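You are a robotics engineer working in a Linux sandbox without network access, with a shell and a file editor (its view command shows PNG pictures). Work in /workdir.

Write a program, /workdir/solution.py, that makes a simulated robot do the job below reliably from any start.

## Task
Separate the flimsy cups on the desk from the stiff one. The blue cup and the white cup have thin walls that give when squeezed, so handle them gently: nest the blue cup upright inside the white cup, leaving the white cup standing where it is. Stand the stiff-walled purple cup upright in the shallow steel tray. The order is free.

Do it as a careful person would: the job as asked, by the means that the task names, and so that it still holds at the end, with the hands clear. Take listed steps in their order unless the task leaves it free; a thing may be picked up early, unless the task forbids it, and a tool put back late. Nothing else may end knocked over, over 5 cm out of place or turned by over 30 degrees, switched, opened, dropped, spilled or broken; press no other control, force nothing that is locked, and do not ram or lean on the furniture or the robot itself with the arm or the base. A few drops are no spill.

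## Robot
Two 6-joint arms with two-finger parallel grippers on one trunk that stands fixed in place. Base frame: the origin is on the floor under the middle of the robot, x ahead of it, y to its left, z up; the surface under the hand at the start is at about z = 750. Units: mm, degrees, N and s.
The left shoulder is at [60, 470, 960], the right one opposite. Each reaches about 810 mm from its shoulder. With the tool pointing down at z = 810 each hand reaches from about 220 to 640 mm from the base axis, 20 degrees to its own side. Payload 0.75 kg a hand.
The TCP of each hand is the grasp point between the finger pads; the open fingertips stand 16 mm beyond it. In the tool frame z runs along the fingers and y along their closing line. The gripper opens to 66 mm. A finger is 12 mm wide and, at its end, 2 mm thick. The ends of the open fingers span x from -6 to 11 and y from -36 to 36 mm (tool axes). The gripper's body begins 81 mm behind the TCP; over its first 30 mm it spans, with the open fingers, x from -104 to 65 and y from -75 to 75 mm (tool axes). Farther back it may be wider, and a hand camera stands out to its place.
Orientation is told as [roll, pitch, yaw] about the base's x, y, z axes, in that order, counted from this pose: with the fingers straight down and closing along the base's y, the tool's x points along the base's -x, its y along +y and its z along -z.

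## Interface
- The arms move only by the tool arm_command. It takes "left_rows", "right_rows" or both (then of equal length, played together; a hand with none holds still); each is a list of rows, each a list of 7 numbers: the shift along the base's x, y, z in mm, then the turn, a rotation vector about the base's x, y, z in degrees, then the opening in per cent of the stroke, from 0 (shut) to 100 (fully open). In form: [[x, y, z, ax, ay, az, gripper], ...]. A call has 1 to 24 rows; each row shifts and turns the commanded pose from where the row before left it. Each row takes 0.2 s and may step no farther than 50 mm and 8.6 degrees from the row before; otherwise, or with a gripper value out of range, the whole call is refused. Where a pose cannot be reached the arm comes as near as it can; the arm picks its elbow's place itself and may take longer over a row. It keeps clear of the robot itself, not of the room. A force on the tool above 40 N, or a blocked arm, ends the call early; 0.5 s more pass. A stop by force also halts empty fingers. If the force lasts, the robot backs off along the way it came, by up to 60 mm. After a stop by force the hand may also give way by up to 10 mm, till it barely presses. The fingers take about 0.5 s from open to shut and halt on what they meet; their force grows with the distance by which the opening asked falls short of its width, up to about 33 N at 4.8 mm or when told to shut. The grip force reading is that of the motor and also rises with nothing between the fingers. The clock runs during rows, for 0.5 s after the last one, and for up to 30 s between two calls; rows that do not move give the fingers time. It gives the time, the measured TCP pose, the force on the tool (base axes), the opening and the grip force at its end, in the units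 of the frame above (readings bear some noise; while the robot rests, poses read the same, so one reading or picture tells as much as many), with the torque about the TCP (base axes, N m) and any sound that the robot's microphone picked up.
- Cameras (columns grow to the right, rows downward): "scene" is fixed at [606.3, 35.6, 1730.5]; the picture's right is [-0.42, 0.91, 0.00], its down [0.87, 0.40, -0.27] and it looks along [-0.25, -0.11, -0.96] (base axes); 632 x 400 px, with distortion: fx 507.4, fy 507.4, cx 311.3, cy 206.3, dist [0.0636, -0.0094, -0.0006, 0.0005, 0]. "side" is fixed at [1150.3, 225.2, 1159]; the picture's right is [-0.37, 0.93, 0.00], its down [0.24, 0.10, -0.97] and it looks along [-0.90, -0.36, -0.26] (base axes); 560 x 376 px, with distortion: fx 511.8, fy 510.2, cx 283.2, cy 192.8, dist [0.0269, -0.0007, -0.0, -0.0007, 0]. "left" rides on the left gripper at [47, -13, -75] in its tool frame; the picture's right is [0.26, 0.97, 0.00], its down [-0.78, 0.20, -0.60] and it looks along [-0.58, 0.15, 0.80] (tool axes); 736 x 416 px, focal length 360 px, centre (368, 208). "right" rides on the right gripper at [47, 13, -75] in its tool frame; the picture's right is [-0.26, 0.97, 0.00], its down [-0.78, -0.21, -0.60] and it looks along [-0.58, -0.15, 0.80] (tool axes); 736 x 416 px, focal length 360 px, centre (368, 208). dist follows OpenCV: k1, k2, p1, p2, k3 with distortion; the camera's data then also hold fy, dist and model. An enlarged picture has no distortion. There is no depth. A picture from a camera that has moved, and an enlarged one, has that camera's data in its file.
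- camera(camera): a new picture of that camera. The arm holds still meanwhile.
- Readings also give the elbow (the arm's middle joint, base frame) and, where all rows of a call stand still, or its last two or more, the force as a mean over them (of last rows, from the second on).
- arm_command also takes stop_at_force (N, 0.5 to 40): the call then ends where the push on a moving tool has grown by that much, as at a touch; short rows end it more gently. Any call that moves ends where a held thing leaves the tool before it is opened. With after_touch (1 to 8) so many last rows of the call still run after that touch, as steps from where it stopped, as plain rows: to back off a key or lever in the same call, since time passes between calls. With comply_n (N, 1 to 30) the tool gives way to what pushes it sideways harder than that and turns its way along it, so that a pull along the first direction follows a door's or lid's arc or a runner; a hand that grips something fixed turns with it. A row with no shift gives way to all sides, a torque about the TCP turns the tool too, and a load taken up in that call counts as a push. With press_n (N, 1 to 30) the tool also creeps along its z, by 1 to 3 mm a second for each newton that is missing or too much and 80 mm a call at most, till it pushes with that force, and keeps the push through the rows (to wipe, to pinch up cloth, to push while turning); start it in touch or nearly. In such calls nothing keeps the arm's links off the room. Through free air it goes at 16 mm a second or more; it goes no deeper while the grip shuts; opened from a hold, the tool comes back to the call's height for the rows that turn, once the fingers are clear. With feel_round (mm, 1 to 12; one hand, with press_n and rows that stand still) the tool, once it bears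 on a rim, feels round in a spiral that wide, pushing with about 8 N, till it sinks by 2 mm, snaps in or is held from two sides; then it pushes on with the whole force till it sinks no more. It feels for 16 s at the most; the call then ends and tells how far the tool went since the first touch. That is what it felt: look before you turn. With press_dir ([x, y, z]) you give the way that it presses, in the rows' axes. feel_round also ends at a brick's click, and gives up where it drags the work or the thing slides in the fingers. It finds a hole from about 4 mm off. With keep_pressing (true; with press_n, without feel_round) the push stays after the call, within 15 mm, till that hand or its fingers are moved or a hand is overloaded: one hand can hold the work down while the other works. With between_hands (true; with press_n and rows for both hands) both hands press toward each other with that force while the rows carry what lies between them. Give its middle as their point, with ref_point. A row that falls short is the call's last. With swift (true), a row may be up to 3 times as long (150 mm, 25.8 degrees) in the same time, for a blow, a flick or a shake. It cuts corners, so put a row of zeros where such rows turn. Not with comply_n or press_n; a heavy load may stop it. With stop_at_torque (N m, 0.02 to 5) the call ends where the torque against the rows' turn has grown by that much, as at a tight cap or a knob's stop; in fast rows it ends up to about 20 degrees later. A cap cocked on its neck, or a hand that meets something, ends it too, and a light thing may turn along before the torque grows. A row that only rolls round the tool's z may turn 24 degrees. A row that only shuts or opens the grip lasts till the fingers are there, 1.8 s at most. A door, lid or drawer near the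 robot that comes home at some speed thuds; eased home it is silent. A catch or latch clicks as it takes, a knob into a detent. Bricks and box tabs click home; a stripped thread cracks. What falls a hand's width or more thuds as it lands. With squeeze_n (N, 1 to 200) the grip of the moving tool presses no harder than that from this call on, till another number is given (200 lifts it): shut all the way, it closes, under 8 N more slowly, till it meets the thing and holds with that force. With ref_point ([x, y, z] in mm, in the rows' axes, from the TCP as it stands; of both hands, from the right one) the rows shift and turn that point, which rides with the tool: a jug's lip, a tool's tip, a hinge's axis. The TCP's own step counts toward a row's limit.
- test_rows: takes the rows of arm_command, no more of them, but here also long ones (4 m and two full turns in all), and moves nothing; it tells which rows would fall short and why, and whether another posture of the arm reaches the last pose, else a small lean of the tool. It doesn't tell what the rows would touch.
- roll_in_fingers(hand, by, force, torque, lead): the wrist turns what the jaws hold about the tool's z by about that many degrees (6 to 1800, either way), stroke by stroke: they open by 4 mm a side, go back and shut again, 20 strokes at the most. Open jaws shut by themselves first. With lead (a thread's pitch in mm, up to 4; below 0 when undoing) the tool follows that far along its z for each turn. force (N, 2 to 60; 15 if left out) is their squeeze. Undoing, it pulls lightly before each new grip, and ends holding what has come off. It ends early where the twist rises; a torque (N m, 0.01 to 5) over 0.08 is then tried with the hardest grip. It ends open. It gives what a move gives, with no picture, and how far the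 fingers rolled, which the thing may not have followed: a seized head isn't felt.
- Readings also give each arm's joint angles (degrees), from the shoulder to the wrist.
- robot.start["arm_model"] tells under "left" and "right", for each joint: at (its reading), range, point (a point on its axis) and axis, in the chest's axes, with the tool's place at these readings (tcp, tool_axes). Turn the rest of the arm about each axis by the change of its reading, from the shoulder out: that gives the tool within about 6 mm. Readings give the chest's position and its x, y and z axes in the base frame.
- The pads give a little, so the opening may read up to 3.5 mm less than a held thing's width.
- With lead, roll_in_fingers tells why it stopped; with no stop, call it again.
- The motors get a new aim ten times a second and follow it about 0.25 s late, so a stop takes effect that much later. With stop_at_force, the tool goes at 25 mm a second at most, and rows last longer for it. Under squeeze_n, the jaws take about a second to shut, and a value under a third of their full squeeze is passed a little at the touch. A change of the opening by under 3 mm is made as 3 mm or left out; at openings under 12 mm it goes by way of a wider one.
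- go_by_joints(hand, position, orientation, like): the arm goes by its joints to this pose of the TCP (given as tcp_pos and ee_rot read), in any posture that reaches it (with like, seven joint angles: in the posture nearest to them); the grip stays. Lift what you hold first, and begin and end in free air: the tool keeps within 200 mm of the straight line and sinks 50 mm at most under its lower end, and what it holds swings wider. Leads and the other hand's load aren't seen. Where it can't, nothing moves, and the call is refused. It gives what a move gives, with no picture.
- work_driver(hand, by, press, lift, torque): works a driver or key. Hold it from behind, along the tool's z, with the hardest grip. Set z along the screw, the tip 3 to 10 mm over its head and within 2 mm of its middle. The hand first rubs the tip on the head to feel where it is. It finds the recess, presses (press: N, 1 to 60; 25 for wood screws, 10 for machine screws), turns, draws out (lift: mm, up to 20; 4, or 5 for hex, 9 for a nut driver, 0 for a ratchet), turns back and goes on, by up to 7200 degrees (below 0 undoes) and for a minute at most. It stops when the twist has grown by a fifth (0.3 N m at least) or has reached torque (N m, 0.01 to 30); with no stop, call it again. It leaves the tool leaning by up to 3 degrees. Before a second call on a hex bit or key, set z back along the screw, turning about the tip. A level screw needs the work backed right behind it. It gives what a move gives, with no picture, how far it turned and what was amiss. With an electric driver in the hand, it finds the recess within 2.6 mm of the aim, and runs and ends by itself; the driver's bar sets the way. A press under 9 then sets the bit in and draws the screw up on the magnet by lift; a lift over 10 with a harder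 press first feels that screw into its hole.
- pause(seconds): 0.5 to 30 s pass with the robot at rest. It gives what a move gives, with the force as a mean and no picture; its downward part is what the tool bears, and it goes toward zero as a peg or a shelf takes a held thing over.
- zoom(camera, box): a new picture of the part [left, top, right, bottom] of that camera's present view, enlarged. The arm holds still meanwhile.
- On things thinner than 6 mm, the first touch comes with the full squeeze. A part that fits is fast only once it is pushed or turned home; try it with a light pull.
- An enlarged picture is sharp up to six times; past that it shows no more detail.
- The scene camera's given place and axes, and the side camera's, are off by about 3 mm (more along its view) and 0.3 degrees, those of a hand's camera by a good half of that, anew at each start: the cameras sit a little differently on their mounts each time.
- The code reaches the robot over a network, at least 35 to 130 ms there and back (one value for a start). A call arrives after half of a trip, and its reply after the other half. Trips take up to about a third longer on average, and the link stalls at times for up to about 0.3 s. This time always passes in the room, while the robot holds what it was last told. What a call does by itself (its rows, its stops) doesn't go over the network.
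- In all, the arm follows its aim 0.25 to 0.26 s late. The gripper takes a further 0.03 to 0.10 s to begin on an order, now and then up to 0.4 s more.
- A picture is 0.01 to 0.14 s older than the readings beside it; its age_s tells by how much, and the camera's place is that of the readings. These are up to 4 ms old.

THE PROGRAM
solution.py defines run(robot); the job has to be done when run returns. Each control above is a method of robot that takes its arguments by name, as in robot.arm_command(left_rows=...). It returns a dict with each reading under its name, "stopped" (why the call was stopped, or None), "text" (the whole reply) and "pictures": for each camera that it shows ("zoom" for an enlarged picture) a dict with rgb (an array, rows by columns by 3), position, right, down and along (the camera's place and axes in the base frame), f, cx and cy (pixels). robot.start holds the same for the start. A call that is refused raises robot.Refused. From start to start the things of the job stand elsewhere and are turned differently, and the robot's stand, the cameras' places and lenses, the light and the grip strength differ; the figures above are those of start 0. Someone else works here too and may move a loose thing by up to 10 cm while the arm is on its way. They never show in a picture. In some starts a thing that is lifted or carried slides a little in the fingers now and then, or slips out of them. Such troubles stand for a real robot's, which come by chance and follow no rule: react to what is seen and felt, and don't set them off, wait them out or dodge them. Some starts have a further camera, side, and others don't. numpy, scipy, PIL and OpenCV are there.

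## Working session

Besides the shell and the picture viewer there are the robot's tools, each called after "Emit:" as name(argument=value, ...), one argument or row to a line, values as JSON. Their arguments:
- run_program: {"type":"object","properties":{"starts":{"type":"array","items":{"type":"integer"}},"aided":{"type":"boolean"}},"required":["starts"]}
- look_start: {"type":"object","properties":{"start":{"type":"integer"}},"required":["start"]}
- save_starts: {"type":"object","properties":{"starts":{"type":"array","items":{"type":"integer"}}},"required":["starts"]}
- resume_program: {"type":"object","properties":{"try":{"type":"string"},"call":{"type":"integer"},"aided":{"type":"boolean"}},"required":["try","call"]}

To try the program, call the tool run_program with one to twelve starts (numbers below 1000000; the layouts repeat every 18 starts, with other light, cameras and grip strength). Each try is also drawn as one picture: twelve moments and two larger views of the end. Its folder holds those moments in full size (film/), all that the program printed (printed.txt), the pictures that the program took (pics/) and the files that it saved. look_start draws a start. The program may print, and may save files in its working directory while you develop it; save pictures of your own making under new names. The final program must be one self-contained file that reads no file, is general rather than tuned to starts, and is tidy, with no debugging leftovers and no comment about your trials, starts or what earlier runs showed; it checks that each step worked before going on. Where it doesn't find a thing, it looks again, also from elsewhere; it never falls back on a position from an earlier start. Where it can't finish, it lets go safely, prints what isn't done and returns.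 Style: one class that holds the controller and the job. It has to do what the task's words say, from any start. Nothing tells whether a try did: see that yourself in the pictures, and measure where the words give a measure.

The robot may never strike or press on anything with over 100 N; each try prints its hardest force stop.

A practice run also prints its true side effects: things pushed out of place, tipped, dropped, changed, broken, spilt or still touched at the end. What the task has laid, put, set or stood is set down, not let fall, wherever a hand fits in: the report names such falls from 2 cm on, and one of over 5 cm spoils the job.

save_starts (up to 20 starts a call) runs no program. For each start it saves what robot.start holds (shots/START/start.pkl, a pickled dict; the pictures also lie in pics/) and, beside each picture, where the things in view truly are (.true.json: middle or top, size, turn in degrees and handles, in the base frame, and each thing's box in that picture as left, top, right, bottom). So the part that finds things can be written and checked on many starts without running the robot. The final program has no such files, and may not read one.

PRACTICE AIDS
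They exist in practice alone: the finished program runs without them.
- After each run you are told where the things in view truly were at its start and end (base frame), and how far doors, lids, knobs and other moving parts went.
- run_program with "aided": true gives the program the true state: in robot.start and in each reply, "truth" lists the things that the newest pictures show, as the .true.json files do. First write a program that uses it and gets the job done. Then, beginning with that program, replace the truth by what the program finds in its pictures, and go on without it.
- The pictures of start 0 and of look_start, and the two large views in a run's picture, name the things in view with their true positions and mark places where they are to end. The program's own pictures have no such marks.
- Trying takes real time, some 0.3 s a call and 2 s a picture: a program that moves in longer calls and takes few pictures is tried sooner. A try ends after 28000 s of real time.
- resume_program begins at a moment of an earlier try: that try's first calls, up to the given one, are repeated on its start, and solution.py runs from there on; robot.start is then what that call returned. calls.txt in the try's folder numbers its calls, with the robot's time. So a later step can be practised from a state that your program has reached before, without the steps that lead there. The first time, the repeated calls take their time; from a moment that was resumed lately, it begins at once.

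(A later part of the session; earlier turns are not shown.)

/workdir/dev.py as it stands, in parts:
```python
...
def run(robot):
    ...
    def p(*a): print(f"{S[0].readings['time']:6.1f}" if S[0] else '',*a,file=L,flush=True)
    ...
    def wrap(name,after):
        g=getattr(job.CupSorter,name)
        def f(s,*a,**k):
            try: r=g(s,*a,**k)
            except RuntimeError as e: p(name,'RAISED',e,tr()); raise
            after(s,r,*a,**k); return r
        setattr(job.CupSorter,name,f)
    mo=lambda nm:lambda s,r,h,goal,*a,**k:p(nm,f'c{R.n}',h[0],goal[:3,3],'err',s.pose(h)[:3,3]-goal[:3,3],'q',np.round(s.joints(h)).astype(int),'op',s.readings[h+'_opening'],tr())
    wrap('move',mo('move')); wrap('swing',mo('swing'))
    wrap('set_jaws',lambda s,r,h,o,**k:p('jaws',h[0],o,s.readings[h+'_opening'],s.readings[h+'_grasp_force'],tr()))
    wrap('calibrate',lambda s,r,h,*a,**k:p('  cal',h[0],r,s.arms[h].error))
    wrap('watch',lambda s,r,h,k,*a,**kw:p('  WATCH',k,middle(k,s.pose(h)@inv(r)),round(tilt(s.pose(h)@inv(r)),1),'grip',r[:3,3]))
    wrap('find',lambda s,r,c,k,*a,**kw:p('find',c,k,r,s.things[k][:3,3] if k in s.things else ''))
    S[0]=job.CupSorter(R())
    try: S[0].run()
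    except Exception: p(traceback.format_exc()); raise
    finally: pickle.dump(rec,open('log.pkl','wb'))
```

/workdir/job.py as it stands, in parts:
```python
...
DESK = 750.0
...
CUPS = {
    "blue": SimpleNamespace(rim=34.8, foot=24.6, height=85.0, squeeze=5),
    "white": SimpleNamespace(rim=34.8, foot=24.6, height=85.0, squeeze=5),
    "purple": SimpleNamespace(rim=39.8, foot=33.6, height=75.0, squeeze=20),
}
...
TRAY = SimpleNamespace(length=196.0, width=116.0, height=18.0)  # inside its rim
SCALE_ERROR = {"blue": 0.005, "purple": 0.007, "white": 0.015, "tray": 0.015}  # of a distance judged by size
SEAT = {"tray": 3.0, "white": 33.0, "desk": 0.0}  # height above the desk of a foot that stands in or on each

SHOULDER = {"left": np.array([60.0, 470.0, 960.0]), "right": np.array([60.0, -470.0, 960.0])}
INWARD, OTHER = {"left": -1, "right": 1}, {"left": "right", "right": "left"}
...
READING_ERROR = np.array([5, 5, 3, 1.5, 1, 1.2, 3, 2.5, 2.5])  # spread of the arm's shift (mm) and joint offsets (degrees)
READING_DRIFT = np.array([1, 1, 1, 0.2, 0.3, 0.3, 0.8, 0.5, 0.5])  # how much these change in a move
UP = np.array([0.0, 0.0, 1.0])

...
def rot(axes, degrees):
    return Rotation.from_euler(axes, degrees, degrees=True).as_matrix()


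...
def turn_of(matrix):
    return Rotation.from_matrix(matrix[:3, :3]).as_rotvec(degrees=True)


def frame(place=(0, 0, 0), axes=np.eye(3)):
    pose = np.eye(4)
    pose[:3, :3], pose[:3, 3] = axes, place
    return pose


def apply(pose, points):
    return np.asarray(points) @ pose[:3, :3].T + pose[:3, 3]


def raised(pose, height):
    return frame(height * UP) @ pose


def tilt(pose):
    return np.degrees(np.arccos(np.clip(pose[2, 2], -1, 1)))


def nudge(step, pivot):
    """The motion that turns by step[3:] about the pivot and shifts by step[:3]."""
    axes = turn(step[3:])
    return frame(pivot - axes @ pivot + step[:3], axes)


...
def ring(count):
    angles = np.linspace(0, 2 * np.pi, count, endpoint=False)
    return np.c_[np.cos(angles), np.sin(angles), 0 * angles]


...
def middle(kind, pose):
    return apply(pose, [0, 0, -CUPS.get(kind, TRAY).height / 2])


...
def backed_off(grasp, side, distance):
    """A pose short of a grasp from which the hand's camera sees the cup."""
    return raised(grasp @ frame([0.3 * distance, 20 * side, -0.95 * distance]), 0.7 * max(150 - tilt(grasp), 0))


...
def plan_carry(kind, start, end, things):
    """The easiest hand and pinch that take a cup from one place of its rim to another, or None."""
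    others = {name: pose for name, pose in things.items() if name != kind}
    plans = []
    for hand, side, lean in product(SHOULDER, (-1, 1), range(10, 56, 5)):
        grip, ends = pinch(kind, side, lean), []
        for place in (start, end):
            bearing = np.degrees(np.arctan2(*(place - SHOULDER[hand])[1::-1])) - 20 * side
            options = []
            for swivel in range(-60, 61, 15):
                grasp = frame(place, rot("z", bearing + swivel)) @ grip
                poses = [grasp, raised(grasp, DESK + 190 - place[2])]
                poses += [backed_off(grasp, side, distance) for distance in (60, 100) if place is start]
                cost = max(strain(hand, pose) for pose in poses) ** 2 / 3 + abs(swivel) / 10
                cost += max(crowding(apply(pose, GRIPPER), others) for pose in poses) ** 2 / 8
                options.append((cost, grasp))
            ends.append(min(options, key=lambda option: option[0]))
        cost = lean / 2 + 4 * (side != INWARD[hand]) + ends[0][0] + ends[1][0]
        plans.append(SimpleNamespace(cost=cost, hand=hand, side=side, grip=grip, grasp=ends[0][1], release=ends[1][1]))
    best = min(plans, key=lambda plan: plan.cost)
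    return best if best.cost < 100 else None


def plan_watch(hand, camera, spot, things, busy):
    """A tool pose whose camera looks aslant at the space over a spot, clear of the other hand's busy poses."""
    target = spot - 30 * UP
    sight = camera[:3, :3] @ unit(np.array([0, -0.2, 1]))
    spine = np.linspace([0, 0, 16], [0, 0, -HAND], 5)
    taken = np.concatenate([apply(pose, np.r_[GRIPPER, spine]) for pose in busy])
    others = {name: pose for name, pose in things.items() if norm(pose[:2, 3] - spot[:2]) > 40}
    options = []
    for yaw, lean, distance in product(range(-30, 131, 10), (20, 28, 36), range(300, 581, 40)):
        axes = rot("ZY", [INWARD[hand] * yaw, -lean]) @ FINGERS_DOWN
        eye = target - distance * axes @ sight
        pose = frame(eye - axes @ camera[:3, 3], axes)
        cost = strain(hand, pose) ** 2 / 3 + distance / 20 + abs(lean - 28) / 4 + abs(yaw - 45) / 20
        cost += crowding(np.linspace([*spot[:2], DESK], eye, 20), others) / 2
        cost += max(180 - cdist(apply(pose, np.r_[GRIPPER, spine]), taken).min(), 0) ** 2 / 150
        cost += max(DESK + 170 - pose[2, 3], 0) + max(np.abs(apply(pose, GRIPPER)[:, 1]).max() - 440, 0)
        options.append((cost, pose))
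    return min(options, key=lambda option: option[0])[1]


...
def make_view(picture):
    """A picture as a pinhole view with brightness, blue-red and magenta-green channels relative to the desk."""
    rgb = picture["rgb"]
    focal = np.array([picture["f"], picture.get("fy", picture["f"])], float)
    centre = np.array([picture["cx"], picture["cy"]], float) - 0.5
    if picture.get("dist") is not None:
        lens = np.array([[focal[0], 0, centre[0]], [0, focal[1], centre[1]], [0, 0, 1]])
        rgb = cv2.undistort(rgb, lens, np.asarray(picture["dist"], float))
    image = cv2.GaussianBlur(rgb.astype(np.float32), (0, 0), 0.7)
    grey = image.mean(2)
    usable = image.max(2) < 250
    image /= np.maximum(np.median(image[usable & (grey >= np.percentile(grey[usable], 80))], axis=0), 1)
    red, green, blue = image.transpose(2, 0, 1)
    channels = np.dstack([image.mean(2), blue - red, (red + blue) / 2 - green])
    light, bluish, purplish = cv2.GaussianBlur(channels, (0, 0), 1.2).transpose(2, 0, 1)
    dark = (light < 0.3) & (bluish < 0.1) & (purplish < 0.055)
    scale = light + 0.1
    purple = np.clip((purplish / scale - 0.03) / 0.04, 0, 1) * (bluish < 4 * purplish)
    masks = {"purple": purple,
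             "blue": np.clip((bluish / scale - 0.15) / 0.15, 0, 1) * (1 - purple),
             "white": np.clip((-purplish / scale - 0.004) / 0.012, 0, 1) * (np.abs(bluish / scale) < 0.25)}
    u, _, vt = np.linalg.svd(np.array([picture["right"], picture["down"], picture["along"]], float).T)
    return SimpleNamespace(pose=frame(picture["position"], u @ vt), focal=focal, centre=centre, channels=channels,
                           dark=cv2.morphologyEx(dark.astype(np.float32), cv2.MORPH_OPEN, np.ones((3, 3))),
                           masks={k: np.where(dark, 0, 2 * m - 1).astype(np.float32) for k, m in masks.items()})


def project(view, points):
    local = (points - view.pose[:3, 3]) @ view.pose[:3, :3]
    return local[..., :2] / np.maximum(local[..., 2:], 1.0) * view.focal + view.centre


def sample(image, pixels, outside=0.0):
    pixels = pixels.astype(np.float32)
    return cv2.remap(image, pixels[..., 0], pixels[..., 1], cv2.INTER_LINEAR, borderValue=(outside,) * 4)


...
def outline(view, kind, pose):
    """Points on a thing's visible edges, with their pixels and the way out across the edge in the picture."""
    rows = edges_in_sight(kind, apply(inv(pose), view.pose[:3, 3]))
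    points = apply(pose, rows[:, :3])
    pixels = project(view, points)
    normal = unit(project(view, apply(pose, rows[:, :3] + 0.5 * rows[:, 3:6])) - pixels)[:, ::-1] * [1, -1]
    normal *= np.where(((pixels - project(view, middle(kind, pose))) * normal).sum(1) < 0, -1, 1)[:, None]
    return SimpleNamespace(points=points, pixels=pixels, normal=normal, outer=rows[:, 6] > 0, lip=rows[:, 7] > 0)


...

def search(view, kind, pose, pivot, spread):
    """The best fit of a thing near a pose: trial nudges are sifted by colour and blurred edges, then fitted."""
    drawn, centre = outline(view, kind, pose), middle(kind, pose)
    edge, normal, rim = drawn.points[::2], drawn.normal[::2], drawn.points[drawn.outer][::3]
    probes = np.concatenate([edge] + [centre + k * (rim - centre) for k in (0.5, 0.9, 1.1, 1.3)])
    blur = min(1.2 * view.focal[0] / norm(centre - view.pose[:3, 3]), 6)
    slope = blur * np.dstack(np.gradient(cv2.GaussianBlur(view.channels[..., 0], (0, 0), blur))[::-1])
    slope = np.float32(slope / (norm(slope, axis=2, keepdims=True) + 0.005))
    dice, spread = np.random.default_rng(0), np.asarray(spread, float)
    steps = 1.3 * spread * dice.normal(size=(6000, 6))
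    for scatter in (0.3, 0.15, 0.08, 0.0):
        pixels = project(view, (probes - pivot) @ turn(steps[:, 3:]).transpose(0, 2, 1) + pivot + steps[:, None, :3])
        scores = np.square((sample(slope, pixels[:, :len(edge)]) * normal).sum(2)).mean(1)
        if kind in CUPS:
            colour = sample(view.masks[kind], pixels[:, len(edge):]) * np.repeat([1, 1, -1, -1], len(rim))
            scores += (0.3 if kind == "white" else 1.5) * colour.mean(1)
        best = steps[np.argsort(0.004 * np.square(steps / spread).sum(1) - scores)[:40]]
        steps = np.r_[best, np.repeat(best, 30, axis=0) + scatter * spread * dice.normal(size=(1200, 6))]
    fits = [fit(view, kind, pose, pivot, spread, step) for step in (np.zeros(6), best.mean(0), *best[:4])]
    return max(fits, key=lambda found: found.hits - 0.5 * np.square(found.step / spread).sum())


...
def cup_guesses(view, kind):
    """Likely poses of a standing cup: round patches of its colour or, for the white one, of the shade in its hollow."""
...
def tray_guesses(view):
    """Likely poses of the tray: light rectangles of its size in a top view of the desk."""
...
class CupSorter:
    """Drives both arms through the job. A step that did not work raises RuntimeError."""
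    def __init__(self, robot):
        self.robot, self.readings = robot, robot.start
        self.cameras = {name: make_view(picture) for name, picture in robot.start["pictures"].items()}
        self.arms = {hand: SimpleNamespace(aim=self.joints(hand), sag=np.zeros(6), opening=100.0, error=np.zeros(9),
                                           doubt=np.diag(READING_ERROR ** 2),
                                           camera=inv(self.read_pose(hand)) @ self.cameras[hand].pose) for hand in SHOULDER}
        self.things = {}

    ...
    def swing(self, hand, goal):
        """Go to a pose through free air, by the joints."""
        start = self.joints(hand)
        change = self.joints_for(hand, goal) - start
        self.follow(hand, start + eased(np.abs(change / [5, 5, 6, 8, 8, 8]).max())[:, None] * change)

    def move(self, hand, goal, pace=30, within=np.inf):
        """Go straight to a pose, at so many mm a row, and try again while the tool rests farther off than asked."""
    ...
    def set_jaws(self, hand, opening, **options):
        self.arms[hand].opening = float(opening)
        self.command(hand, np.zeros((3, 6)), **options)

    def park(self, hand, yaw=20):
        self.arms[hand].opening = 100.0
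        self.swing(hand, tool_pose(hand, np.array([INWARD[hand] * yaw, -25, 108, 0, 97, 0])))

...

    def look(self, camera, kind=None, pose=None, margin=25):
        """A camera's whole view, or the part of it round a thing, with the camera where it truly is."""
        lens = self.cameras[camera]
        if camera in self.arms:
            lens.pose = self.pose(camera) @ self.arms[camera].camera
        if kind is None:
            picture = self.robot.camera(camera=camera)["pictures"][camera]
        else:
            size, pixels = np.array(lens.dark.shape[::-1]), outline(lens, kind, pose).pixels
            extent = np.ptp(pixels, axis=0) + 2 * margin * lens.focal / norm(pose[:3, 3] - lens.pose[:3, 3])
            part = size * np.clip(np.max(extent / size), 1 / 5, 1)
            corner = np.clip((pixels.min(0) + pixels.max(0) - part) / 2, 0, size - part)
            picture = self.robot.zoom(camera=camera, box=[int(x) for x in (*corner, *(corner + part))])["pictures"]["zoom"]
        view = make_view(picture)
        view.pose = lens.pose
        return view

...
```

```bash
cd /workdir && python3 - <<'EOF'
s=open('job.py').read()
def rep(a,b):
    global s
    assert s.count(a)==1,(s.count(a),a)
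    s=s.replace(a,b)
rep('SCALE_ERROR = {','JOBS = {"purple": "tray", "blue": "white"}\nNAMES = {"tray": "steel tray", **{kind: kind + " cup" for kind in CUPS}}\nSCALE_ERROR = {')
# hidden part of a nested cup
rep('''    points = apply(pose, rows[:, :3])
''','''    rows = rows[apply(pose, rows[:, :3])[:, 2] > view.hidden_below]
    points = apply(pose, rows[:, :3])
''')
rep('''centre=centre, channels=channels,
''','''centre=centre, channels=channels, hidden_below=0.0,
''')
rep('''    return max(fits, key=lambda found: found.hits - 0.5 * np.square(found.step / spread).sum())
''','''    found = max(fits, key=lambda found: found.hits - 0.5 * np.square(found.step / spread).sum())
    if kind in CUPS and colour_of(view, kind, found.pose) != kind:
        found.share = 0.0
    return found
''')
rep('''def search(view''','''def colour_of(view, kind, pose):
    """Which of the cups' colours fills most of a cup's outline."""
    pixels = outline(view, kind, pose).pixels
    inside = pixels.mean(0) + np.array([0.4, 0.8])[:, None, None] * (pixels - pixels.mean(0))
    return next((colour for colour in ("blue", "purple") if sample(view.masks[colour], inside).mean() > 0), "white")


def search(view''')
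rep('''    best = min(plans, key=lambda plan: plan.cost)
    return best if best.cost < 100 else None
''','''    return min(plans, key=lambda plan: plan.cost)
''')
rep(" to another, or None."," to another.")
rep('''def plan_watch(hand, camera, spot, things, busy):
    """A tool pose whose camera looks aslant at the space over a spot, clear of the other hand's busy poses."""''','''def plan_watch(hand, camera, spot, things, busy):
    """A tool pose whose camera looks aslant at a cup with its rim at a spot, clear of the other hand's busy poses."""''')
a=s.index('    def look(self')
s=s[:a]+'''    def lens(self, camera):
        """A camera's whole field of view, from where the camera now truly is."""
        if camera in self.arms:
            self.cameras[camera].pose = self.pose(camera) @ self.arms[camera].camera
        return self.cameras[camera]

    def look(self, camera):
        view = make_view(self.robot.camera(camera=camera)["pictures"][camera])
        view.pose = self.lens(camera).pose
        return view

    def look_closely(self, camera, kind, pose, margin):
        """An enlarged view of a thing with so many mm round it."""
        lens = self.lens(camera)
        size, pixels = np.array(lens.dark.shape[::-1]), outline(lens, kind, pose).pixels
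        extent = np.ptp(pixels, axis=0) + 2 * margin * lens.focal / norm(pose[:3, 3] - lens.pose[:3, 3])
        part = size * np.clip(np.max(extent / size), 1 / 5, 1)
        corner = np.clip((pixels.min(0) + pixels.max(0) - part) / 2, 0, size - part)
        view = make_view(self.robot.zoom(camera=camera, box=[int(x) for x in (*corner, *(corner + part))])["pictures"]["zoom"])
        view.pose = lens.pose
        if kind == "blue" and "white" in self.things and apart(pose, self.things["white"]) < 25:
            view.hidden_below = min(self.things["white"][2, 3], pose[2, 3] - 20)
        return view

    def inspect(self, camera, kind, guess, spread, share=0.45):
        """A thing's pose from a close look near a guess, or None if less than that share of its outline shows."""
        view = self.look_closely(camera, kind, guess, 10 + 2 * spread[0])
        found = search(view, kind, guess, middle(kind, guess), spread)
        return found.pose if found.share > share else None

    def find(self, camera, kind):
        """Look for a thing that stands on the desk and note where it is; tell whether it was seen."""
        view = self.look(camera)
        for guess in tray_guesses(view) if kind == "tray" else cup_guesses(view, kind):
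            pose = self.inspect(camera, kind, guess, STANDING)
            if pose is not None:
                self.things[kind] = levelled(pose, guess[2, 3], view.pose[:3, 3])
                return True
        return False

    def calibrate(self, hand, kind, spread):
        """Learn the error of an arm's readings from how its camera sees a thing; tell whether that is in its place."""
        arm, thing, lens = self.arms[hand], self.things[kind], self.lens(hand)
        eye = lens.pose[:3, 3]
        if np.any(np.abs(project(lens, thing[:3, 3]) - lens.centre) > lens.centre):
            return False
        view = self.look_closely(hand, kind, thing, spread * (12 + norm(thing[:3, 3] - eye) / 8))
        found = search(view, kind, thing, eye, spread * np.array([8, 8, 8, 3, 3, 3]))
        motions = [self.pose(hand) @ inv(self.pose(hand, 0.01 * change)) for change in np.eye(9)]
        slopes = np.array([np.r_[apply(motion, eye) - eye, turn_of(motion)] for motion in motions]).T / 0.01
        doubt = inv(inv(arm.doubt) + slopes.T @ found.knowledge @ slopes)
        change = doubt @ slopes.T @ found.evidence
        self.surprise = np.sqrt(change @ inv(arm.doubt) @ change)
        if found.share < 0.35 or found.hits < 30 or self.surprise > 6:
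            return False
        arm.error, arm.doubt = arm.error + change, doubt
        return True

    def find_nest(self, white):
        """Note the blue cup as nested if it shows at that height where the white one, now hidden by it, stood."""
        self.things["white"] = white
        seat = self.seat("blue")
        pose = self.inspect("scene", "blue", seat, STANDING)
        if pose is None:
            del self.things["white"]
        else:
            self.things["blue"] = levelled(pose, seat[2, 3], self.lens("scene").pose[:3, 3])
            self.things["white"] = raised(self.things["blue"], -SEAT["white"])

    def missing(self):
        return [kind for kind in NAMES if kind not in self.things]

    def survey(self):
        """Find all things anew: from above, then with the arms out of the way elsewhere, then with each hand's camera."""
        white, self.things = self.things.get("white"), {}
        for yaw in (None, -25, 50):
            if yaw is not None and self.missing():
                for hand in SHOULDER:
                    self.park(hand, yaw)
            if "white" in self.missing() and not self.find("scene", "white") and white is not None:
                self.find_nest(white)
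            for kind in self.missing():
                self.find("scene", kind)
        for hand in SHOULDER:
            if self.missing():
                self.look_around(hand)

    def look_around(self, hand):
        """Search the desk with a hand's camera for what the scene camera does not show."""
        self.park(OTHER[hand])
        for x, y in ((500, -150), (680, -150), (680, 100), (450, 100)):
            self.post(hand, np.array([x, INWARD[hand] * y, DESK + 80]), [self.pose(OTHER[hand])])
            for kind in self.missing():
                self.find(hand, kind)
            if not self.missing():
                break
        self.park(hand)

    def post(self, hand, spot, busy):
        """Turn a hand's camera on a spot and learn its place from the things in view; tell which of them it saw."""
        self.swing(hand, plan_watch(hand, self.arms[hand].camera, spot, self.things, busy))
        landmarks = [kind for kind in ("blue", "purple", "white", "tray") if kind in self.things]
        seen = [next((kind for kind in landmarks if self.calibrate(hand, kind, 1.0)), None)]
        return seen + [kind for kind in landmarks if self.calibrate(hand, kind, 0.35)]

    def watch(self, hand, kind, grip, spread):
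        """The pose of the cup in a hand, as the other hand's camera or else the scene camera shows it."""
        for camera in (OTHER[hand], "scene"):
            cup = self.inspect(camera, kind, self.pose(hand) @ inv(grip), spread * np.array([10, 10, 10, 6, 6, 0.1]))
            if cup is not None and self.holding(hand):
                return cup
        raise RuntimeError(f"the {NAMES[kind]} is not seen in the fingers")

    def check_unmoved(self, camera, kind, limit):
        pose = self.inspect(camera, kind, self.things[kind], STANDING / 2, share=0.25)
        if pose is None or apart(pose, self.things[kind]) > limit:
            raise RuntimeError(f"the {NAMES[kind]} is no longer where it was")

    # ------------------------------------------------------------ handling

    def holding(self, hand):
        return self.arms[hand].opening == 0 and self.readings[hand + "_opening"] > 0.8

    def pick(self, kind, plan):
        hand, grasp = plan.hand, plan.grasp
        self.swing(hand, raised(backed_off(grasp, plan.side, 100), 50))
        for distance, spread in ((100, 1.0), (60, 0.5)):
            self.move(hand, backed_off(grasp, plan.side, distance))
            if not self.calibrate(hand, kind, spread):
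                raise RuntimeError(f"the {NAMES[kind]} is no longer where it was")
        self.arms[hand].opening = 40.0
        self.move(hand, raised(grasp, 32), within=2.5)
        self.calibrate(hand, kind, 0.31)
        self.move(hand, grasp, pace=15, within=1.5)
        self.arms[hand].load = kind, grasp
        self.set_jaws(hand, 0, squeeze_n=CUPS[kind].squeeze)
        if not self.holding(hand):
            raise RuntimeError(f"the fingers missed the {NAMES[kind]}")

    def carry(self, hand, goal):
        """Bring the held cup to above a pose of the tool, just high enough to clear what stands on the way."""
        (kind, grasp), here = self.arms[hand].load, self.pose(hand)
        way = np.linspace(here[:2, 3], goal[:2, 3], 20)
        near = [name for name in CUPS if name != kind and name in self.things
                and norm(way - self.things[name][:2, 3], axis=1).min() < 135]
        level = grasp[2, 3] + max([TRAY.height] + [CUPS[name].height for name in near]) + 22
        self.move(hand, raised(here, level - here[2, 3]), pace=20, within=5)
        self.move(hand, raised(goal, level - goal[2, 3]), pace=25, within=4)
        if not self.holding(hand):
            raise RuntimeError(f"the {NAMES[kind]} slipped out")

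    def lower(self, hand, kind, grip):
        """Steer the held cup, as the other hand sees it, through the mouth of its place and down onto its seat."""
        base, seat = JOBS[kind], self.seat(kind)
        mouth, play = self.things[base][2, 3] - DESK - SEAT[base], PLAY[base]
        foot = frame(-CUPS[kind].height * UP)
        cup = self.watch(hand, kind, grip, 1.0)
        self.check_unmoved(OTHER[hand], base, play)
        for _ in range(8):
            grip = inv(cup) @ self.pose(hand)
            ready = apart(cup @ foot, seat) < play / 2 and tilt(cup) < 4 and cup[2, 3] < seat[2, 3] + mouth + 14
            if ready:
                self.move(hand, raised(seat, mouth - 8) @ grip, pace=8)
            else:
                self.move(hand, raised(seat, mouth + 8) @ grip, pace=15, within=play / 3)
            cup = self.watch(hand, kind, grip, 0.5)
            if ready and apart(cup @ foot, seat) < 1.5 * play and tilt(cup) < 6:
                break
        else:
            raise RuntimeError(f"the {NAMES[kind]} would not go into the {NAMES[base]}")
        self.check_unmoved(OTHER[hand], base, 2 * play)
        grip = inv(cup) @ self.pose(hand)
        if base == "white":
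            self.move(hand, raised(seat, 16) @ grip, pace=10, within=1.8)
        self.move(hand, raised(seat, 1) @ grip, pace=8)

    def let_go(self, hand):
        self.set_jaws(hand, max(self.arms[hand].opening, 25))
        self.move(hand, raised(self.pose(hand), 50), pace=15, within=6)

    def clear_hands(self):
        """Put a cup that is still held back where it stood, and park both arms."""
        for hand, arm in self.arms.items():
            if self.holding(hand):
                self.carry(hand, arm.load[1])
                self.move(hand, arm.load[1], pace=10)
            if arm.opening < 100:
                self.let_go(hand)
        for hand, arm in self.arms.items():
            arm.error, arm.doubt = np.zeros(9), np.diag(READING_ERROR ** 2)
            self.park(hand)

    # ------------------------------------------------------------ the job

    def seat(self, kind):
        """The pose in which a cup is to end."""
        return frame([*self.things[JOBS[kind]][:2, 3], DESK + SEAT[JOBS[kind]] + CUPS[kind].height])

    def seated(self, kind):
        if kind not in self.things or JOBS[kind] not in self.things:
            return False
        room = np.array([TRAY.length, TRAY.width]) / 2 - CUPS[kind].foot - 6 if JOBS[kind] == "tray" else 25
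        return np.all(np.abs(apply(inv(self.things[JOBS[kind]]), self.things[kind][:3, 3])[:2]) < room)

    def free_spots(self, kind):
        """Places for a cup's rim over bare desk between the arms, the handiest first."""
        view, reach = self.look("scene"), [pose[0, 3] for pose in self.things.values()]
        patch = np.concatenate([radius * ring(60) for radius in range(5, 60, 3)])
        spots = []
        for x, y in product(np.arange(min(reach), max(reach), 20), range(-120, 121, 20)):
            light = sample(view.channels, project(view, patch[None] + [x, y, DESK]))[..., 0]
            taken = [np.all(np.abs(apply(inv(pose), [x, y, 0])[:2]) < ([160, 120] if name == "tray" else 110))
                     for name, pose in self.things.items()]
            if not any(taken) and light.min() > max(0.5, 0.7 * light.max()):
                spots.append(np.array([x, y, DESK + CUPS[kind].height]))
        return sorted(spots, key=lambda spot: np.hypot(spot[0] - 480, 2 * spot[1]))

    def transfer(self, kind):
        """Take a cup to its seat or, where no one arm reaches both, to a spot from which the other arm goes on."""
        start, end = self.things[kind][:3, 3], self.seat(kind)[:3, 3]
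        plan = plan_carry(kind, start, end, self.things)
        for spot in self.free_spots(kind)[:12:3] if plan.cost > 60 else []:
            first, second = plan_carry(kind, start, spot, self.things), plan_carry(kind, spot, end, self.things)
            if max(first.cost, second.cost) < min(plan.cost - 25, HARDEST_PLAN):
                self.pick(kind, first)
                self.carry(first.hand, first.release)
                self.move(first.hand, first.release, pace=10)
                return self.let_go(first.hand)
        if plan.cost > HARDEST_PLAN:
            raise RuntimeError(f"the {NAMES[kind]} or the {NAMES[JOBS[kind]]} is out of reach")
        busy = [raised(pose, height) for pose in (plan.grasp, backed_off(plan.grasp, plan.side, 100), plan.release)
                for height in (0, 100)]
        self.post(OTHER[plan.hand], end, busy)
        self.check_unmoved(OTHER[plan.hand], JOBS[kind], PLAY[JOBS[kind]])
        self.pick(kind, plan)
        self.carry(plan.hand, plan.release)
        self.lower(plan.hand, kind, plan.grip)
        self.let_go(plan.hand)

    def run(self):
        tries, undone = dict.fromkeys(JOBS, 0), list(JOBS)
        for _ in range(len(JOBS) * TRIES + 4):
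            try:
                self.clear_hands()
                self.survey()
                undone = [kind for kind in JOBS if not self.seated(kind)]
                kind = next((kind for kind in undone if tries[kind] < TRIES), None)
                if kind is None:
                    break
                tries[kind] += 1
                if {kind, JOBS[kind]}.isdisjoint(self.missing()):
                    self.transfer(kind)
            except (RuntimeError, self.robot.Refused) as trouble:
                print(f"Starting over: {trouble}")
        for kind in undone:
            print(f"Not done: the {NAMES[kind]} is not seen upright in the {NAMES[JOBS[kind]]}.")


def run(robot):
    CupSorter(robot).run()
'''
rep('UP = np.array([0.0, 0.0, 1.0])','''STANDING = np.array([8, 8, 4, 0.1, 0.1, 3])  # spread (mm, degrees) of a standing thing's pose round a guess
HARDEST_PLAN, TRIES = 120, 6
UP = np.array([0.0, 0.0, 1.0])''')
rep('''SEAT = {"tray": 3.0, "white": 33.0, "desk": 0.0}  # height above the desk of a foot that stands in or on each''','''SEAT = {"tray": 3.0, "white": 33.0}  # height above the desk of the foot of a cup that stands in each
PLAY = {"tray": 10.0, "white": 4.5}  # how far off the middle that foot may go in''')
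rep('''def nudge(step''','''def apart(pose, other):
    return norm(pose[:2, 3] - other[:2, 3])


def levelled(pose, height, eye):
    """The upright pose at a known height that lies on the same line of sight."""
    sight = pose[:3, 3] - eye
    return frame(pose[:3, 3] + sight * (height - pose[2, 3]) / sight[2], rot("z", turn_of(pose)[2]))


def nudge(step''')
rep("opening=100.0, error","opening=100.0, load=None, error")
open('job.py','w').write(s)
s=open('dev.py').read()
rep("middle(k,s.pose(h)@inv(r)),round(tilt(s.pose(h)@inv(r)),1),'grip',r[:3,3]","middle(k,r),round(tilt(r),1),'grip',(inv(r)@s.pose(h))[:3,3]")
rep("h[0],r,s.arms[h].error","h[0],a,r,'sur %.1f'%getattr(s,'surprise',-1),s.arms[h].error")
rep("    wrap('find',","    wrap('transfer',lambda s,r,k:p('TRANSFER ok',k))\n    wrap('find',")
open('dev.py','w').write(s)
EOF
cp dev.py solution.py; python3 -c "import job"
```

```text
(no output)
```

Emit:
run_program(
  starts=[12,100,101,102,103,104,105,106],
)

```text
start 12: the program ran to its end; ended at 155 s after 132 calls; force stops 0; side effects: none; picture: runs/011_start12/film.png
truly, at the start (base frame, mm): rinse cup middle [628.0, -115.0, 793.0], turned 119.0 degrees; rinse cup middle [671.0, 122.0, 793.0], turned -122.0 degrees; mixer cup middle [621.0, 321.0, 788.0], turned -64.0 degrees; instrument tray top [433.0, 270.0, 753.0], turned -105.0 degrees; safety glasses middle [491.0, -703.0, 770.0], turned 107.0 degrees; treatment plan sheet middle [597.0, -443.0, 750.0], its own corners [[461.0, -564.0, 750.0], [666.0, -611.0, 751.0], [732.0, -321.0, 751.0], [527.0, -275.0, 750.0]], 100% lying open; instrument tray middle [433.0, 270.0, 759.0], turned -105.0 degrees
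truly, at the end (base frame, mm): rinse cup middle [672.0, 120.0, 826.0], turned 142.0 degrees; rinse cup middle [672.0, 120.0, 793.0], turned -119.0 degrees; mixer cup middle [432.0, 271.0, 792.0], turned -73.0 degrees; instrument tray top [433.0, 270.0, 753.0], turned -105.0 degrees; instrument tray middle [433.0, 270.0, 759.0], turned -105.0 degrees
truly, parts that move: desk phone zero key slides from 0 (shut) to 2 (open) mm: -0 at the start, -0 to -0 on the way, -0 at the end; desk phone nine key slides from 0 (shut) to 2 (open) mm: -0 at the start, -0 to -0 on the way, -0 at the end; cove light switch turns from -9 (shut) to 9 (open) degrees: 9 at the start, 9 to 9 on the way, 9 at the end; wall spot switch turns from -9 (shut) to 9 (open) degrees: 9 at the start, 9 to 9 on the way, 9 at the end; shelf light switch turns from -9 (shut) to 9 (open) degrees: 9 at the start, 9 to 9 on the way, 9 at the end

start 100: the program ran to its end; ended at 119 s after 101 calls; force stops 0; side effects: none; picture: runs/011_start100/film.png
truly, at the start (base frame, mm): rinse cup middle [599.0, -180.0, 793.0], turned -79.0 degrees; rinse cup middle [611.0, -73.0, 793.0], turned 109.0 degrees; mixer cup middle [571.0, 81.0, 788.0], turned 33.0 degrees; instrument tray top [413.0, -37.0, 753.0], turned 106.0 degrees; instrument tray middle [413.0, -37.0, 759.0], turned 106.0 degrees; safety glasses middle [566.0, -709.0, 770.0], turned 113.0 degrees
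truly, at the end (base frame, mm): rinse cup middle [611.0, -75.0, 826.0], turned -90.0 degrees; rinse cup middle [611.0, -75.0, 793.0], turned 125.0 degrees; mixer cup middle [416.0, -38.0, 792.0], turned 69.0 degrees; instrument tray top [413.0, -37.0, 753.0], turned 106.0 degrees
truly, parts that move: desk phone zero key slides from 0 (shut) to 2 (open) mm: -0 at the start, -0 to -0 on the way, -0 at the end; desk phone nine key slides from 0 (shut) to 2 (open) mm: -0 at the start, -0 to -0 on the way, -0 at the end

start 101: the program ran to its end; ended at 129 s after 116 calls; force stops 0; side effects: none; picture: runs/011_start101/film.png
truly, at the start (base frame, mm): rinse cup middle [684.0, -175.0, 793.0], turned -109.0 degrees; rinse cup middle [431.0, -122.0, 793.0], turned 157.0 degrees; mixer cup middle [606.0, 145.0, 788.0], turned -47.0 degrees; instrument tray top [380.0, 82.0, 753.0], turned -90.0 degrees; instrument tray middle [380.0, 82.0, 759.0], turned -90.0 degrees; treatment plan sheet middle [593.0, -405.0, 750.0], its own corners [[470.0, -538.0, 750.0], [678.0, -566.0, 751.0], [717.0, -272.0, 751.0], [509.0, -244.0, 750.0]], 100% lying open
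truly, at the end (base frame, mm): rinse cup middle [432.0, -115.0, 827.0], turned -113.0 degrees; rinse cup middle [432.0, -115.0, 793.0], turned 163.0 degrees; mixer cup middle [381.0, 85.0, 792.0], turned -26.0 degrees; instrument tray top [380.0, 82.0, 753.0], turned -90.0 degrees
truly, parts that move: desk phone zero key slides from 0 (shut) to 2 (open) mm: -0 at the start, -0 to -0 on the way, -0 at the end; desk phone nine key slides from 0 (shut) to 2 (open) mm: -0 at the start, -0 to -0 on the way, -0 at the end; cove light switch turns from -9 (shut) to 9 (open) degrees: 9 at the start, 9 to 9 on the way, 9 at the end

start 102: the program ran to its end; ended at 157 s after 130 calls; force stops 0; side effects: none; picture: runs/011_start102/film.png
truly, at the start (base frame, mm): rinse cup middle [628.0, -115.0, 793.0], turned 119.0 degrees; rinse cup middle [671.0, 122.0, 793.0], turned -122.0 degrees; mixer cup middle [621.0, 321.0, 788.0], turned -64.0 degrees; instrument tray top [433.0, 270.0, 753.0], turned -105.0 degrees; safety glasses middle [491.0, -703.0, 770.0], turned 107.0 degrees; instrument tray middle [433.0, 270.0, 759.0], turned -105.0 degrees; treatment plan sheet middle [597.0, -443.0, 750.0], its own corners [[461.0, -564.0, 750.0], [666.0, -611.0, 751.0], [732.0, -321.0, 751.0], [527.0, -275.0, 750.0]], 100% lying open
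truly, at the end (base frame, mm): rinse cup middle [670.0, 125.0, 826.0], turned 169.0 degrees; rinse cup middle [670.0, 125.0, 793.0], turned -121.0 degrees; mixer cup middle [432.0, 270.0, 792.0], turned -63.0 degrees; instrument tray top [433.0, 270.0, 753.0], turned -105.0 degrees; instrument tray middle [433.0, 270.0, 759.0], turned -105.0 degrees
truly, parts that move: desk phone zero key slides from 0 (shut) to 2 (open) mm: -0 at the start, -0 to -0 on the way, -0 at the end; desk phone nine key slides from 0 (shut) to 2 (open) mm: -0 at the start, -0 to -0 on the way, -0 at the end; cove light switch turns from -9 (shut) to 9 (open) degrees: 9 at the start, 9 to 9 on the way, 9 at the end; wall spot switch turns from -9 (shut) to 9 (open) degrees: 9 at the start, 9 to 9 on the way, 9 at the end

start 103: the program ran to its end; ended at 117 s after 100 calls; force stops 0; side effects: none; picture: runs/011_start103/film.png
truly, at the start (base frame, mm): rinse cup middle [500.0, -169.0, 793.0], turned -109.0 degrees; rinse cup middle [616.0, -199.0, 793.0], turned 80.0 degrees; mixer cup middle [645.0, 230.0, 788.0], turned -127.0 degrees; instrument tray top [452.0, 71.0, 753.0], turned 109.0 degrees; instrument tray middle [452.0, 71.0, 759.0], turned 109.0 degrees
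truly, at the end (base frame, mm): rinse cup middle [616.0, -198.0, 826.0], turned -132.0 degrees; rinse cup middle [617.0, -198.0, 793.0], turned 80.0 degrees; mixer cup middle [456.0, 72.0, 792.0], turned -113.0 degrees; instrument tray top [452.0, 71.0, 753.0], turned 109.0 degrees
truly, parts that move: desk phone zero key slides from 0 (shut) to 2 (open) mm: -0 at the start, -0 to -0 on the way, -0 at the end; desk phone nine key slides from 0 (shut) to 2 (open) mm: -0 at the start, -0 to -0 on the way, -0 at the end; cove light switch turns from -9 (shut) to 9 (open) degrees: 9 at the start, 9 to 9 on the way, 9 at the end; wall spot switch turns from -9 (shut) to 9 (open) degrees: 9 at the start, 9 to 9 on the way, 9 at the end

start 104: the program ran to its end; ended at 218 s after 193 calls; force stops 4, the hardest at 40 N; side effects: none; picture: runs/011_start104/film.png
truly, at the start (base frame, mm): rinse cup middle [628.0, -171.0, 793.0], turned -115.0 degrees; rinse cup middle [521.0, -154.0, 793.0], turned -114.0 degrees; mixer cup middle [411.0, 229.0, 788.0], turned -114.0 degrees; instrument tray top [383.0, -8.0, 753.0], turned -88.0 degrees; instrument tray middle [383.0, -8.0, 759.0], turned -88.0 degrees
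truly, at the end (base frame, mm): rinse cup middle [522.0, -154.0, 826.0], turned -117.0 degrees; rinse cup middle [522.0, -154.0, 793.0], turned -114.0 degrees; mixer cup middle [384.0, -8.0, 792.0], turned -91.0 degrees; instrument tray top [383.0, -8.0, 753.0], turned -88.0 degrees; treatment plan sheet middle [555.0, -476.0, 750.0], its own corners [[420.0, -598.0, 750.0], [625.0, -644.0, 751.0], [690.0, -355.0, 751.0], [485.0, -308.0, 750.0]], 100% lying open
truly, parts that move: desk phone zero key slides from 0 (shut) to 2 (open) mm: -0 at the start, -0 to -0 on the way, -0 at the end; desk phone nine key slides from 0 (shut) to 2 (open) mm: -0 at the start, -0 to -0 on the way, -0 at the end; cove light switch turns from -9 (shut) to 9 (open) degrees: 9 at the start, 9 to 9 on the way, 9 at the end
Starting over: stopped in row 14 (left hand): the force on the tool passed its limit at 40 N (the readings are from after the stop); the commanded pose is now the measured one
Starting over: stopped in row 14 (left hand): the force on the tool passed its limit at 40 N (the readings are from after the stop); the commanded pose is now the measured one
Starting over: stopped in row 14 (left hand): the force on the tool passed its limit at 40 N (the readings are from after the stop); the commanded pose is now the measured one
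Starting over: stopped in row 14 (left hand): the force on the tool passed its limit at 40 N (the readings are from after the stop); the commanded pose is now the measured one

start 105: the program ran to its end; ended at 118 s after 97 calls; force stops 0; side effects: none; picture: runs/011_start105/film.png
truly, at the start (base frame, mm): rinse cup middle [616.0, -133.0, 793.0], turned -177.0 degrees; rinse cup middle [608.0, -29.0, 793.0], turned -64.0 degrees; mixer cup middle [598.0, 145.0, 788.0], turned -90.0 degrees; instrument tray top [422.0, 87.0, 753.0], turned -142.0 degrees; safety glasses middle [493.0, -688.0, 770.0], turned 111.0 degrees; instrument tray middle [422.0, 87.0, 759.0], turned -142.0 degrees
truly, at the end (base frame, mm): rinse cup middle [608.0, -28.0, 826.0], turned -177.0 degrees; rinse cup middle [608.0, -28.0, 793.0], turned -64.0 degrees; mixer cup middle [425.0, 89.0, 792.0], turned -72.0 degrees; instrument tray top [422.0, 87.0, 753.0], turned -142.0 degrees
truly, parts that move: desk phone zero key slides from 0 (shut) to 2 (open) mm: -0 at the start, -0 to -0 on the way, -0 at the end; desk phone nine key slides from 0 (shut) to 2 (open) mm: -0 at the start, -0 to -0 on the way, -0 at the end

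start 106: the program ran to its end; ended at 135 s after 107 calls; force stops 0; side effects: none; picture: runs/011_start106/film.png
truly, at the start (base frame, mm): rinse cup middle [435.0, -236.0, 793.0], turned 135.0 degrees; rinse cup middle [651.0, -112.0, 793.0], turned 48.0 degrees; mixer cup middle [574.0, 147.0, 788.0], turned 25.0 degrees; instrument tray top [380.0, -66.0, 753.0], turned 88.0 degrees; instrument tray middle [380.0, -66.0, 759.0], turned 88.0 degrees
truly, at the end (base frame, mm): rinse cup middle [652.0, -112.0, 827.0], turned 71.0 degrees; rinse cup middle [652.0, -112.0, 793.0], turned 47.0 degrees; mixer cup middle [381.0, -65.0, 792.0], turned 43.0 degrees; instrument tray top [380.0, -66.0, 753.0], turned 88.0 degrees; instrument tray middle [380.0, -66.0, 759.0], turned 88.0 degrees; treatment plan sheet middle [561.0, -509.0, 750.0], its own corners [[422.0, -627.0, 750.0], [626.0, -679.0, 751.0], [699.0, -391.0, 751.0], [495.0, -339.0, 750.0]], 100% lying open
truly, parts that move: desk phone zero key slides from 0 (shut) to 2 (open) mm: -0 at the start, -0 to -0 on the way, -0 at the end; desk phone nine key slides from 0 (shut) to 2 (open) mm: -0 at the start, -0 to -0 on the way, -0 at the end; cove light switch turns from -9 (shut) to 9 (open) degrees: 9 at the start, 9 to 9 on the way, 9 at the end; wall spot switch turns from -9 (shut) to 9 (open) degrees: 9 at the start, 9 to 9 on the way, 9 at the end
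```

```bash
cd /workdir && grep -B5 -m1 STOP runs/011_start104/log.txt | cut -c1-200; echo; grep -h -B1 "0.31)" runs/011_*/log.txt | grep step | cut -c8-110; grep -h "sur " runs/011_*/log.txt | awk '{print $4,$5,$6,$8}' | sort | awk '{k=$1" "$2" "$3; n[k]++; if($4>m[k])m[k]=$4} END{for(k in n)print k,n[k],"max",m[k]}' | sort
```

```text
  60.3   f21 c54 blue step [ 6.6  0.5 -4.6 -0.  -0.1 -0. ] hits 118 share 0.83 mid [ 636.6 -174.5  787.9] tilt 0.1 
  60.3 find scene blue True [ 635.3 -174.4  835. ]
  60.3   f22 c56 purple step [  6.2 -21.4   1.    0.   -0.   -0. ] hits 40 share 0.30 mid [406.2 -31.4 788.5] tilt 0.0 
  60.3   f23 c57 purple step [-28.5  29.1   1.1   0.   -0.   -0. ] hits 51 share 0.39 mid [406.5 -30.9 788.6] tilt 0.0 
  60.3 find scene purple False 
  60.3 STOP 58 stopped in row 14 (left hand): the force on the tool passed its limit at 40 N (the readings are from after the stop); the commanded pose is now the measured one

  f12 c24 purple step [-1.6  1.6 -3.1 -0.1 -0.5  0.1] hits 40 share 0.73 mid [573.5  78.1 785. ] tilt 0
  f30 c67 blue step [ 0.2 -0.3  1.2 -0.1  0.4 -0.1] hits 48 share 0.91 mid [ 600.1 -185.2  793.1] tilt 
  f13 c25 purple step [ 2.  -1.6 -1.2  1.1  0.2 -0.1] hits 43 share 0.72 mid [611.6 143.1 785.4] tilt 1
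  f31 c71 blue step [ 0.1  0.8 -0.   0.1  0.1  0.2] hits 47 share 0.92 mid [ 689.8 -176.1  792.4] tilt 
  f11 c23 purple step [-0.3 -0.3 -0.9 -0.  -0.1 -0.1] hits 38 share 0.71 mid [626.7 320.9 786.8] tilt 0
  f23 c61 blue step [-0.2 -1.3  0.9 -0.   0.5 -0.2] hits 50 share 0.89 mid [ 630.8 -115.6  792.8] tilt 
  f36 c96 blue step [ 0.6 -1.6 -0.3  0.   0.6 -0.3] hits 47 share 0.91 mid [475.5   4.8 791.4] tilt 0.6
  f12 c25 purple step [-1.7  1.8 -2.1 -0.2 -0.7  0.2] hits 45 share 0.90 mid [644.9 229.9 786.3] tilt 0
  f28 c67 blue step [-0.3  0.7  1.3 -0.1  0.1  0.1] hits 56 share 0.96 mid [ 496.3 -169.4  793.6] tilt 
  f13 c25 purple step [ 1.3  4.7 -0.6 -0.1 -0.5  0.7] hits 27 share 0.43 mid [423.5 232.8 787.4] tilt 0
  f43 c102 blue step [-0.6 -0.3  0.8 -0.3  0.4  0. ] hits 47 share 0.83 mid [ 633.8 -175.4  792.6] tilt
  f12 c24 purple step [-0.9 -0.1 -2.7  0.1 -0.4 -0.1] hits 45 share 0.88 mid [598.5 144.7 785.2] tilt 0
  f28 c64 blue step [0.8 0.1 1.  0.2 0.2 0. ] hits 46 share 0.95 mid [ 617.9 -133.7  793.2] tilt 0.3 
  f12 c24 purple step [-0.8  0.2 -2.2 -0.1 -0.6 -0.1] hits 46 share 0.88 mid [573.8 144.  786.1] tilt 0
  f28 c66 blue step [-1.2 -1.6 -0.6  0.6 -0.3  0.1] hits 45 share 0.87 mid [ 434.9 -240.   792.9] tilt 
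  f11 c23 purple step [-0.6 -0.  -1.1 -0.1 -0.5 -0. ] hits 38 share 0.74 mid [618.7 323.1 787. ] tilt 0
  f23 c59 blue step [ 0.  -1.2  1.2 -0.1  0.6 -0.2] hits 50 share 0.90 mid [ 622.2 -112.3  792.8] tilt 
  f36 c98 blue step [ 0.5 -1.7  0.3  0.   0.6 -0.3] hits 48 share 0.94 mid [494.9   0.1 792. ] tilt 0.6
('blue', 0.31) True 10 max 0.9
('blue', 0.35) False 5 max 1.4
('blue', 0.35) True 12 max 2.4
('blue', 0.5) True 10 max 0.8
('blue', 1.0) False 5 max 1.8
('blue', 1.0) True 22 max 2.3
('purple', 0.31) False 1 max 2.3
('purple', 0.31) True 7 max 1.4
('purple', 0.35) False 6 max 11.3
('purple', 0.35) True 10 max 1.8
('purple', 0.5) True 8 max 1.2
('purple', 1.0) True 12 max 3.6
('tray', 0.35) False 7 max 11.3
('tray', 0.35) True 10 max 2.9
('tray', 1.0) True 1 max 2.1
('white', 0.35) False 3 max 8.5
('white', 0.35) True 14 max 3.5
('white', 1.0) False 1 max 3.4
```

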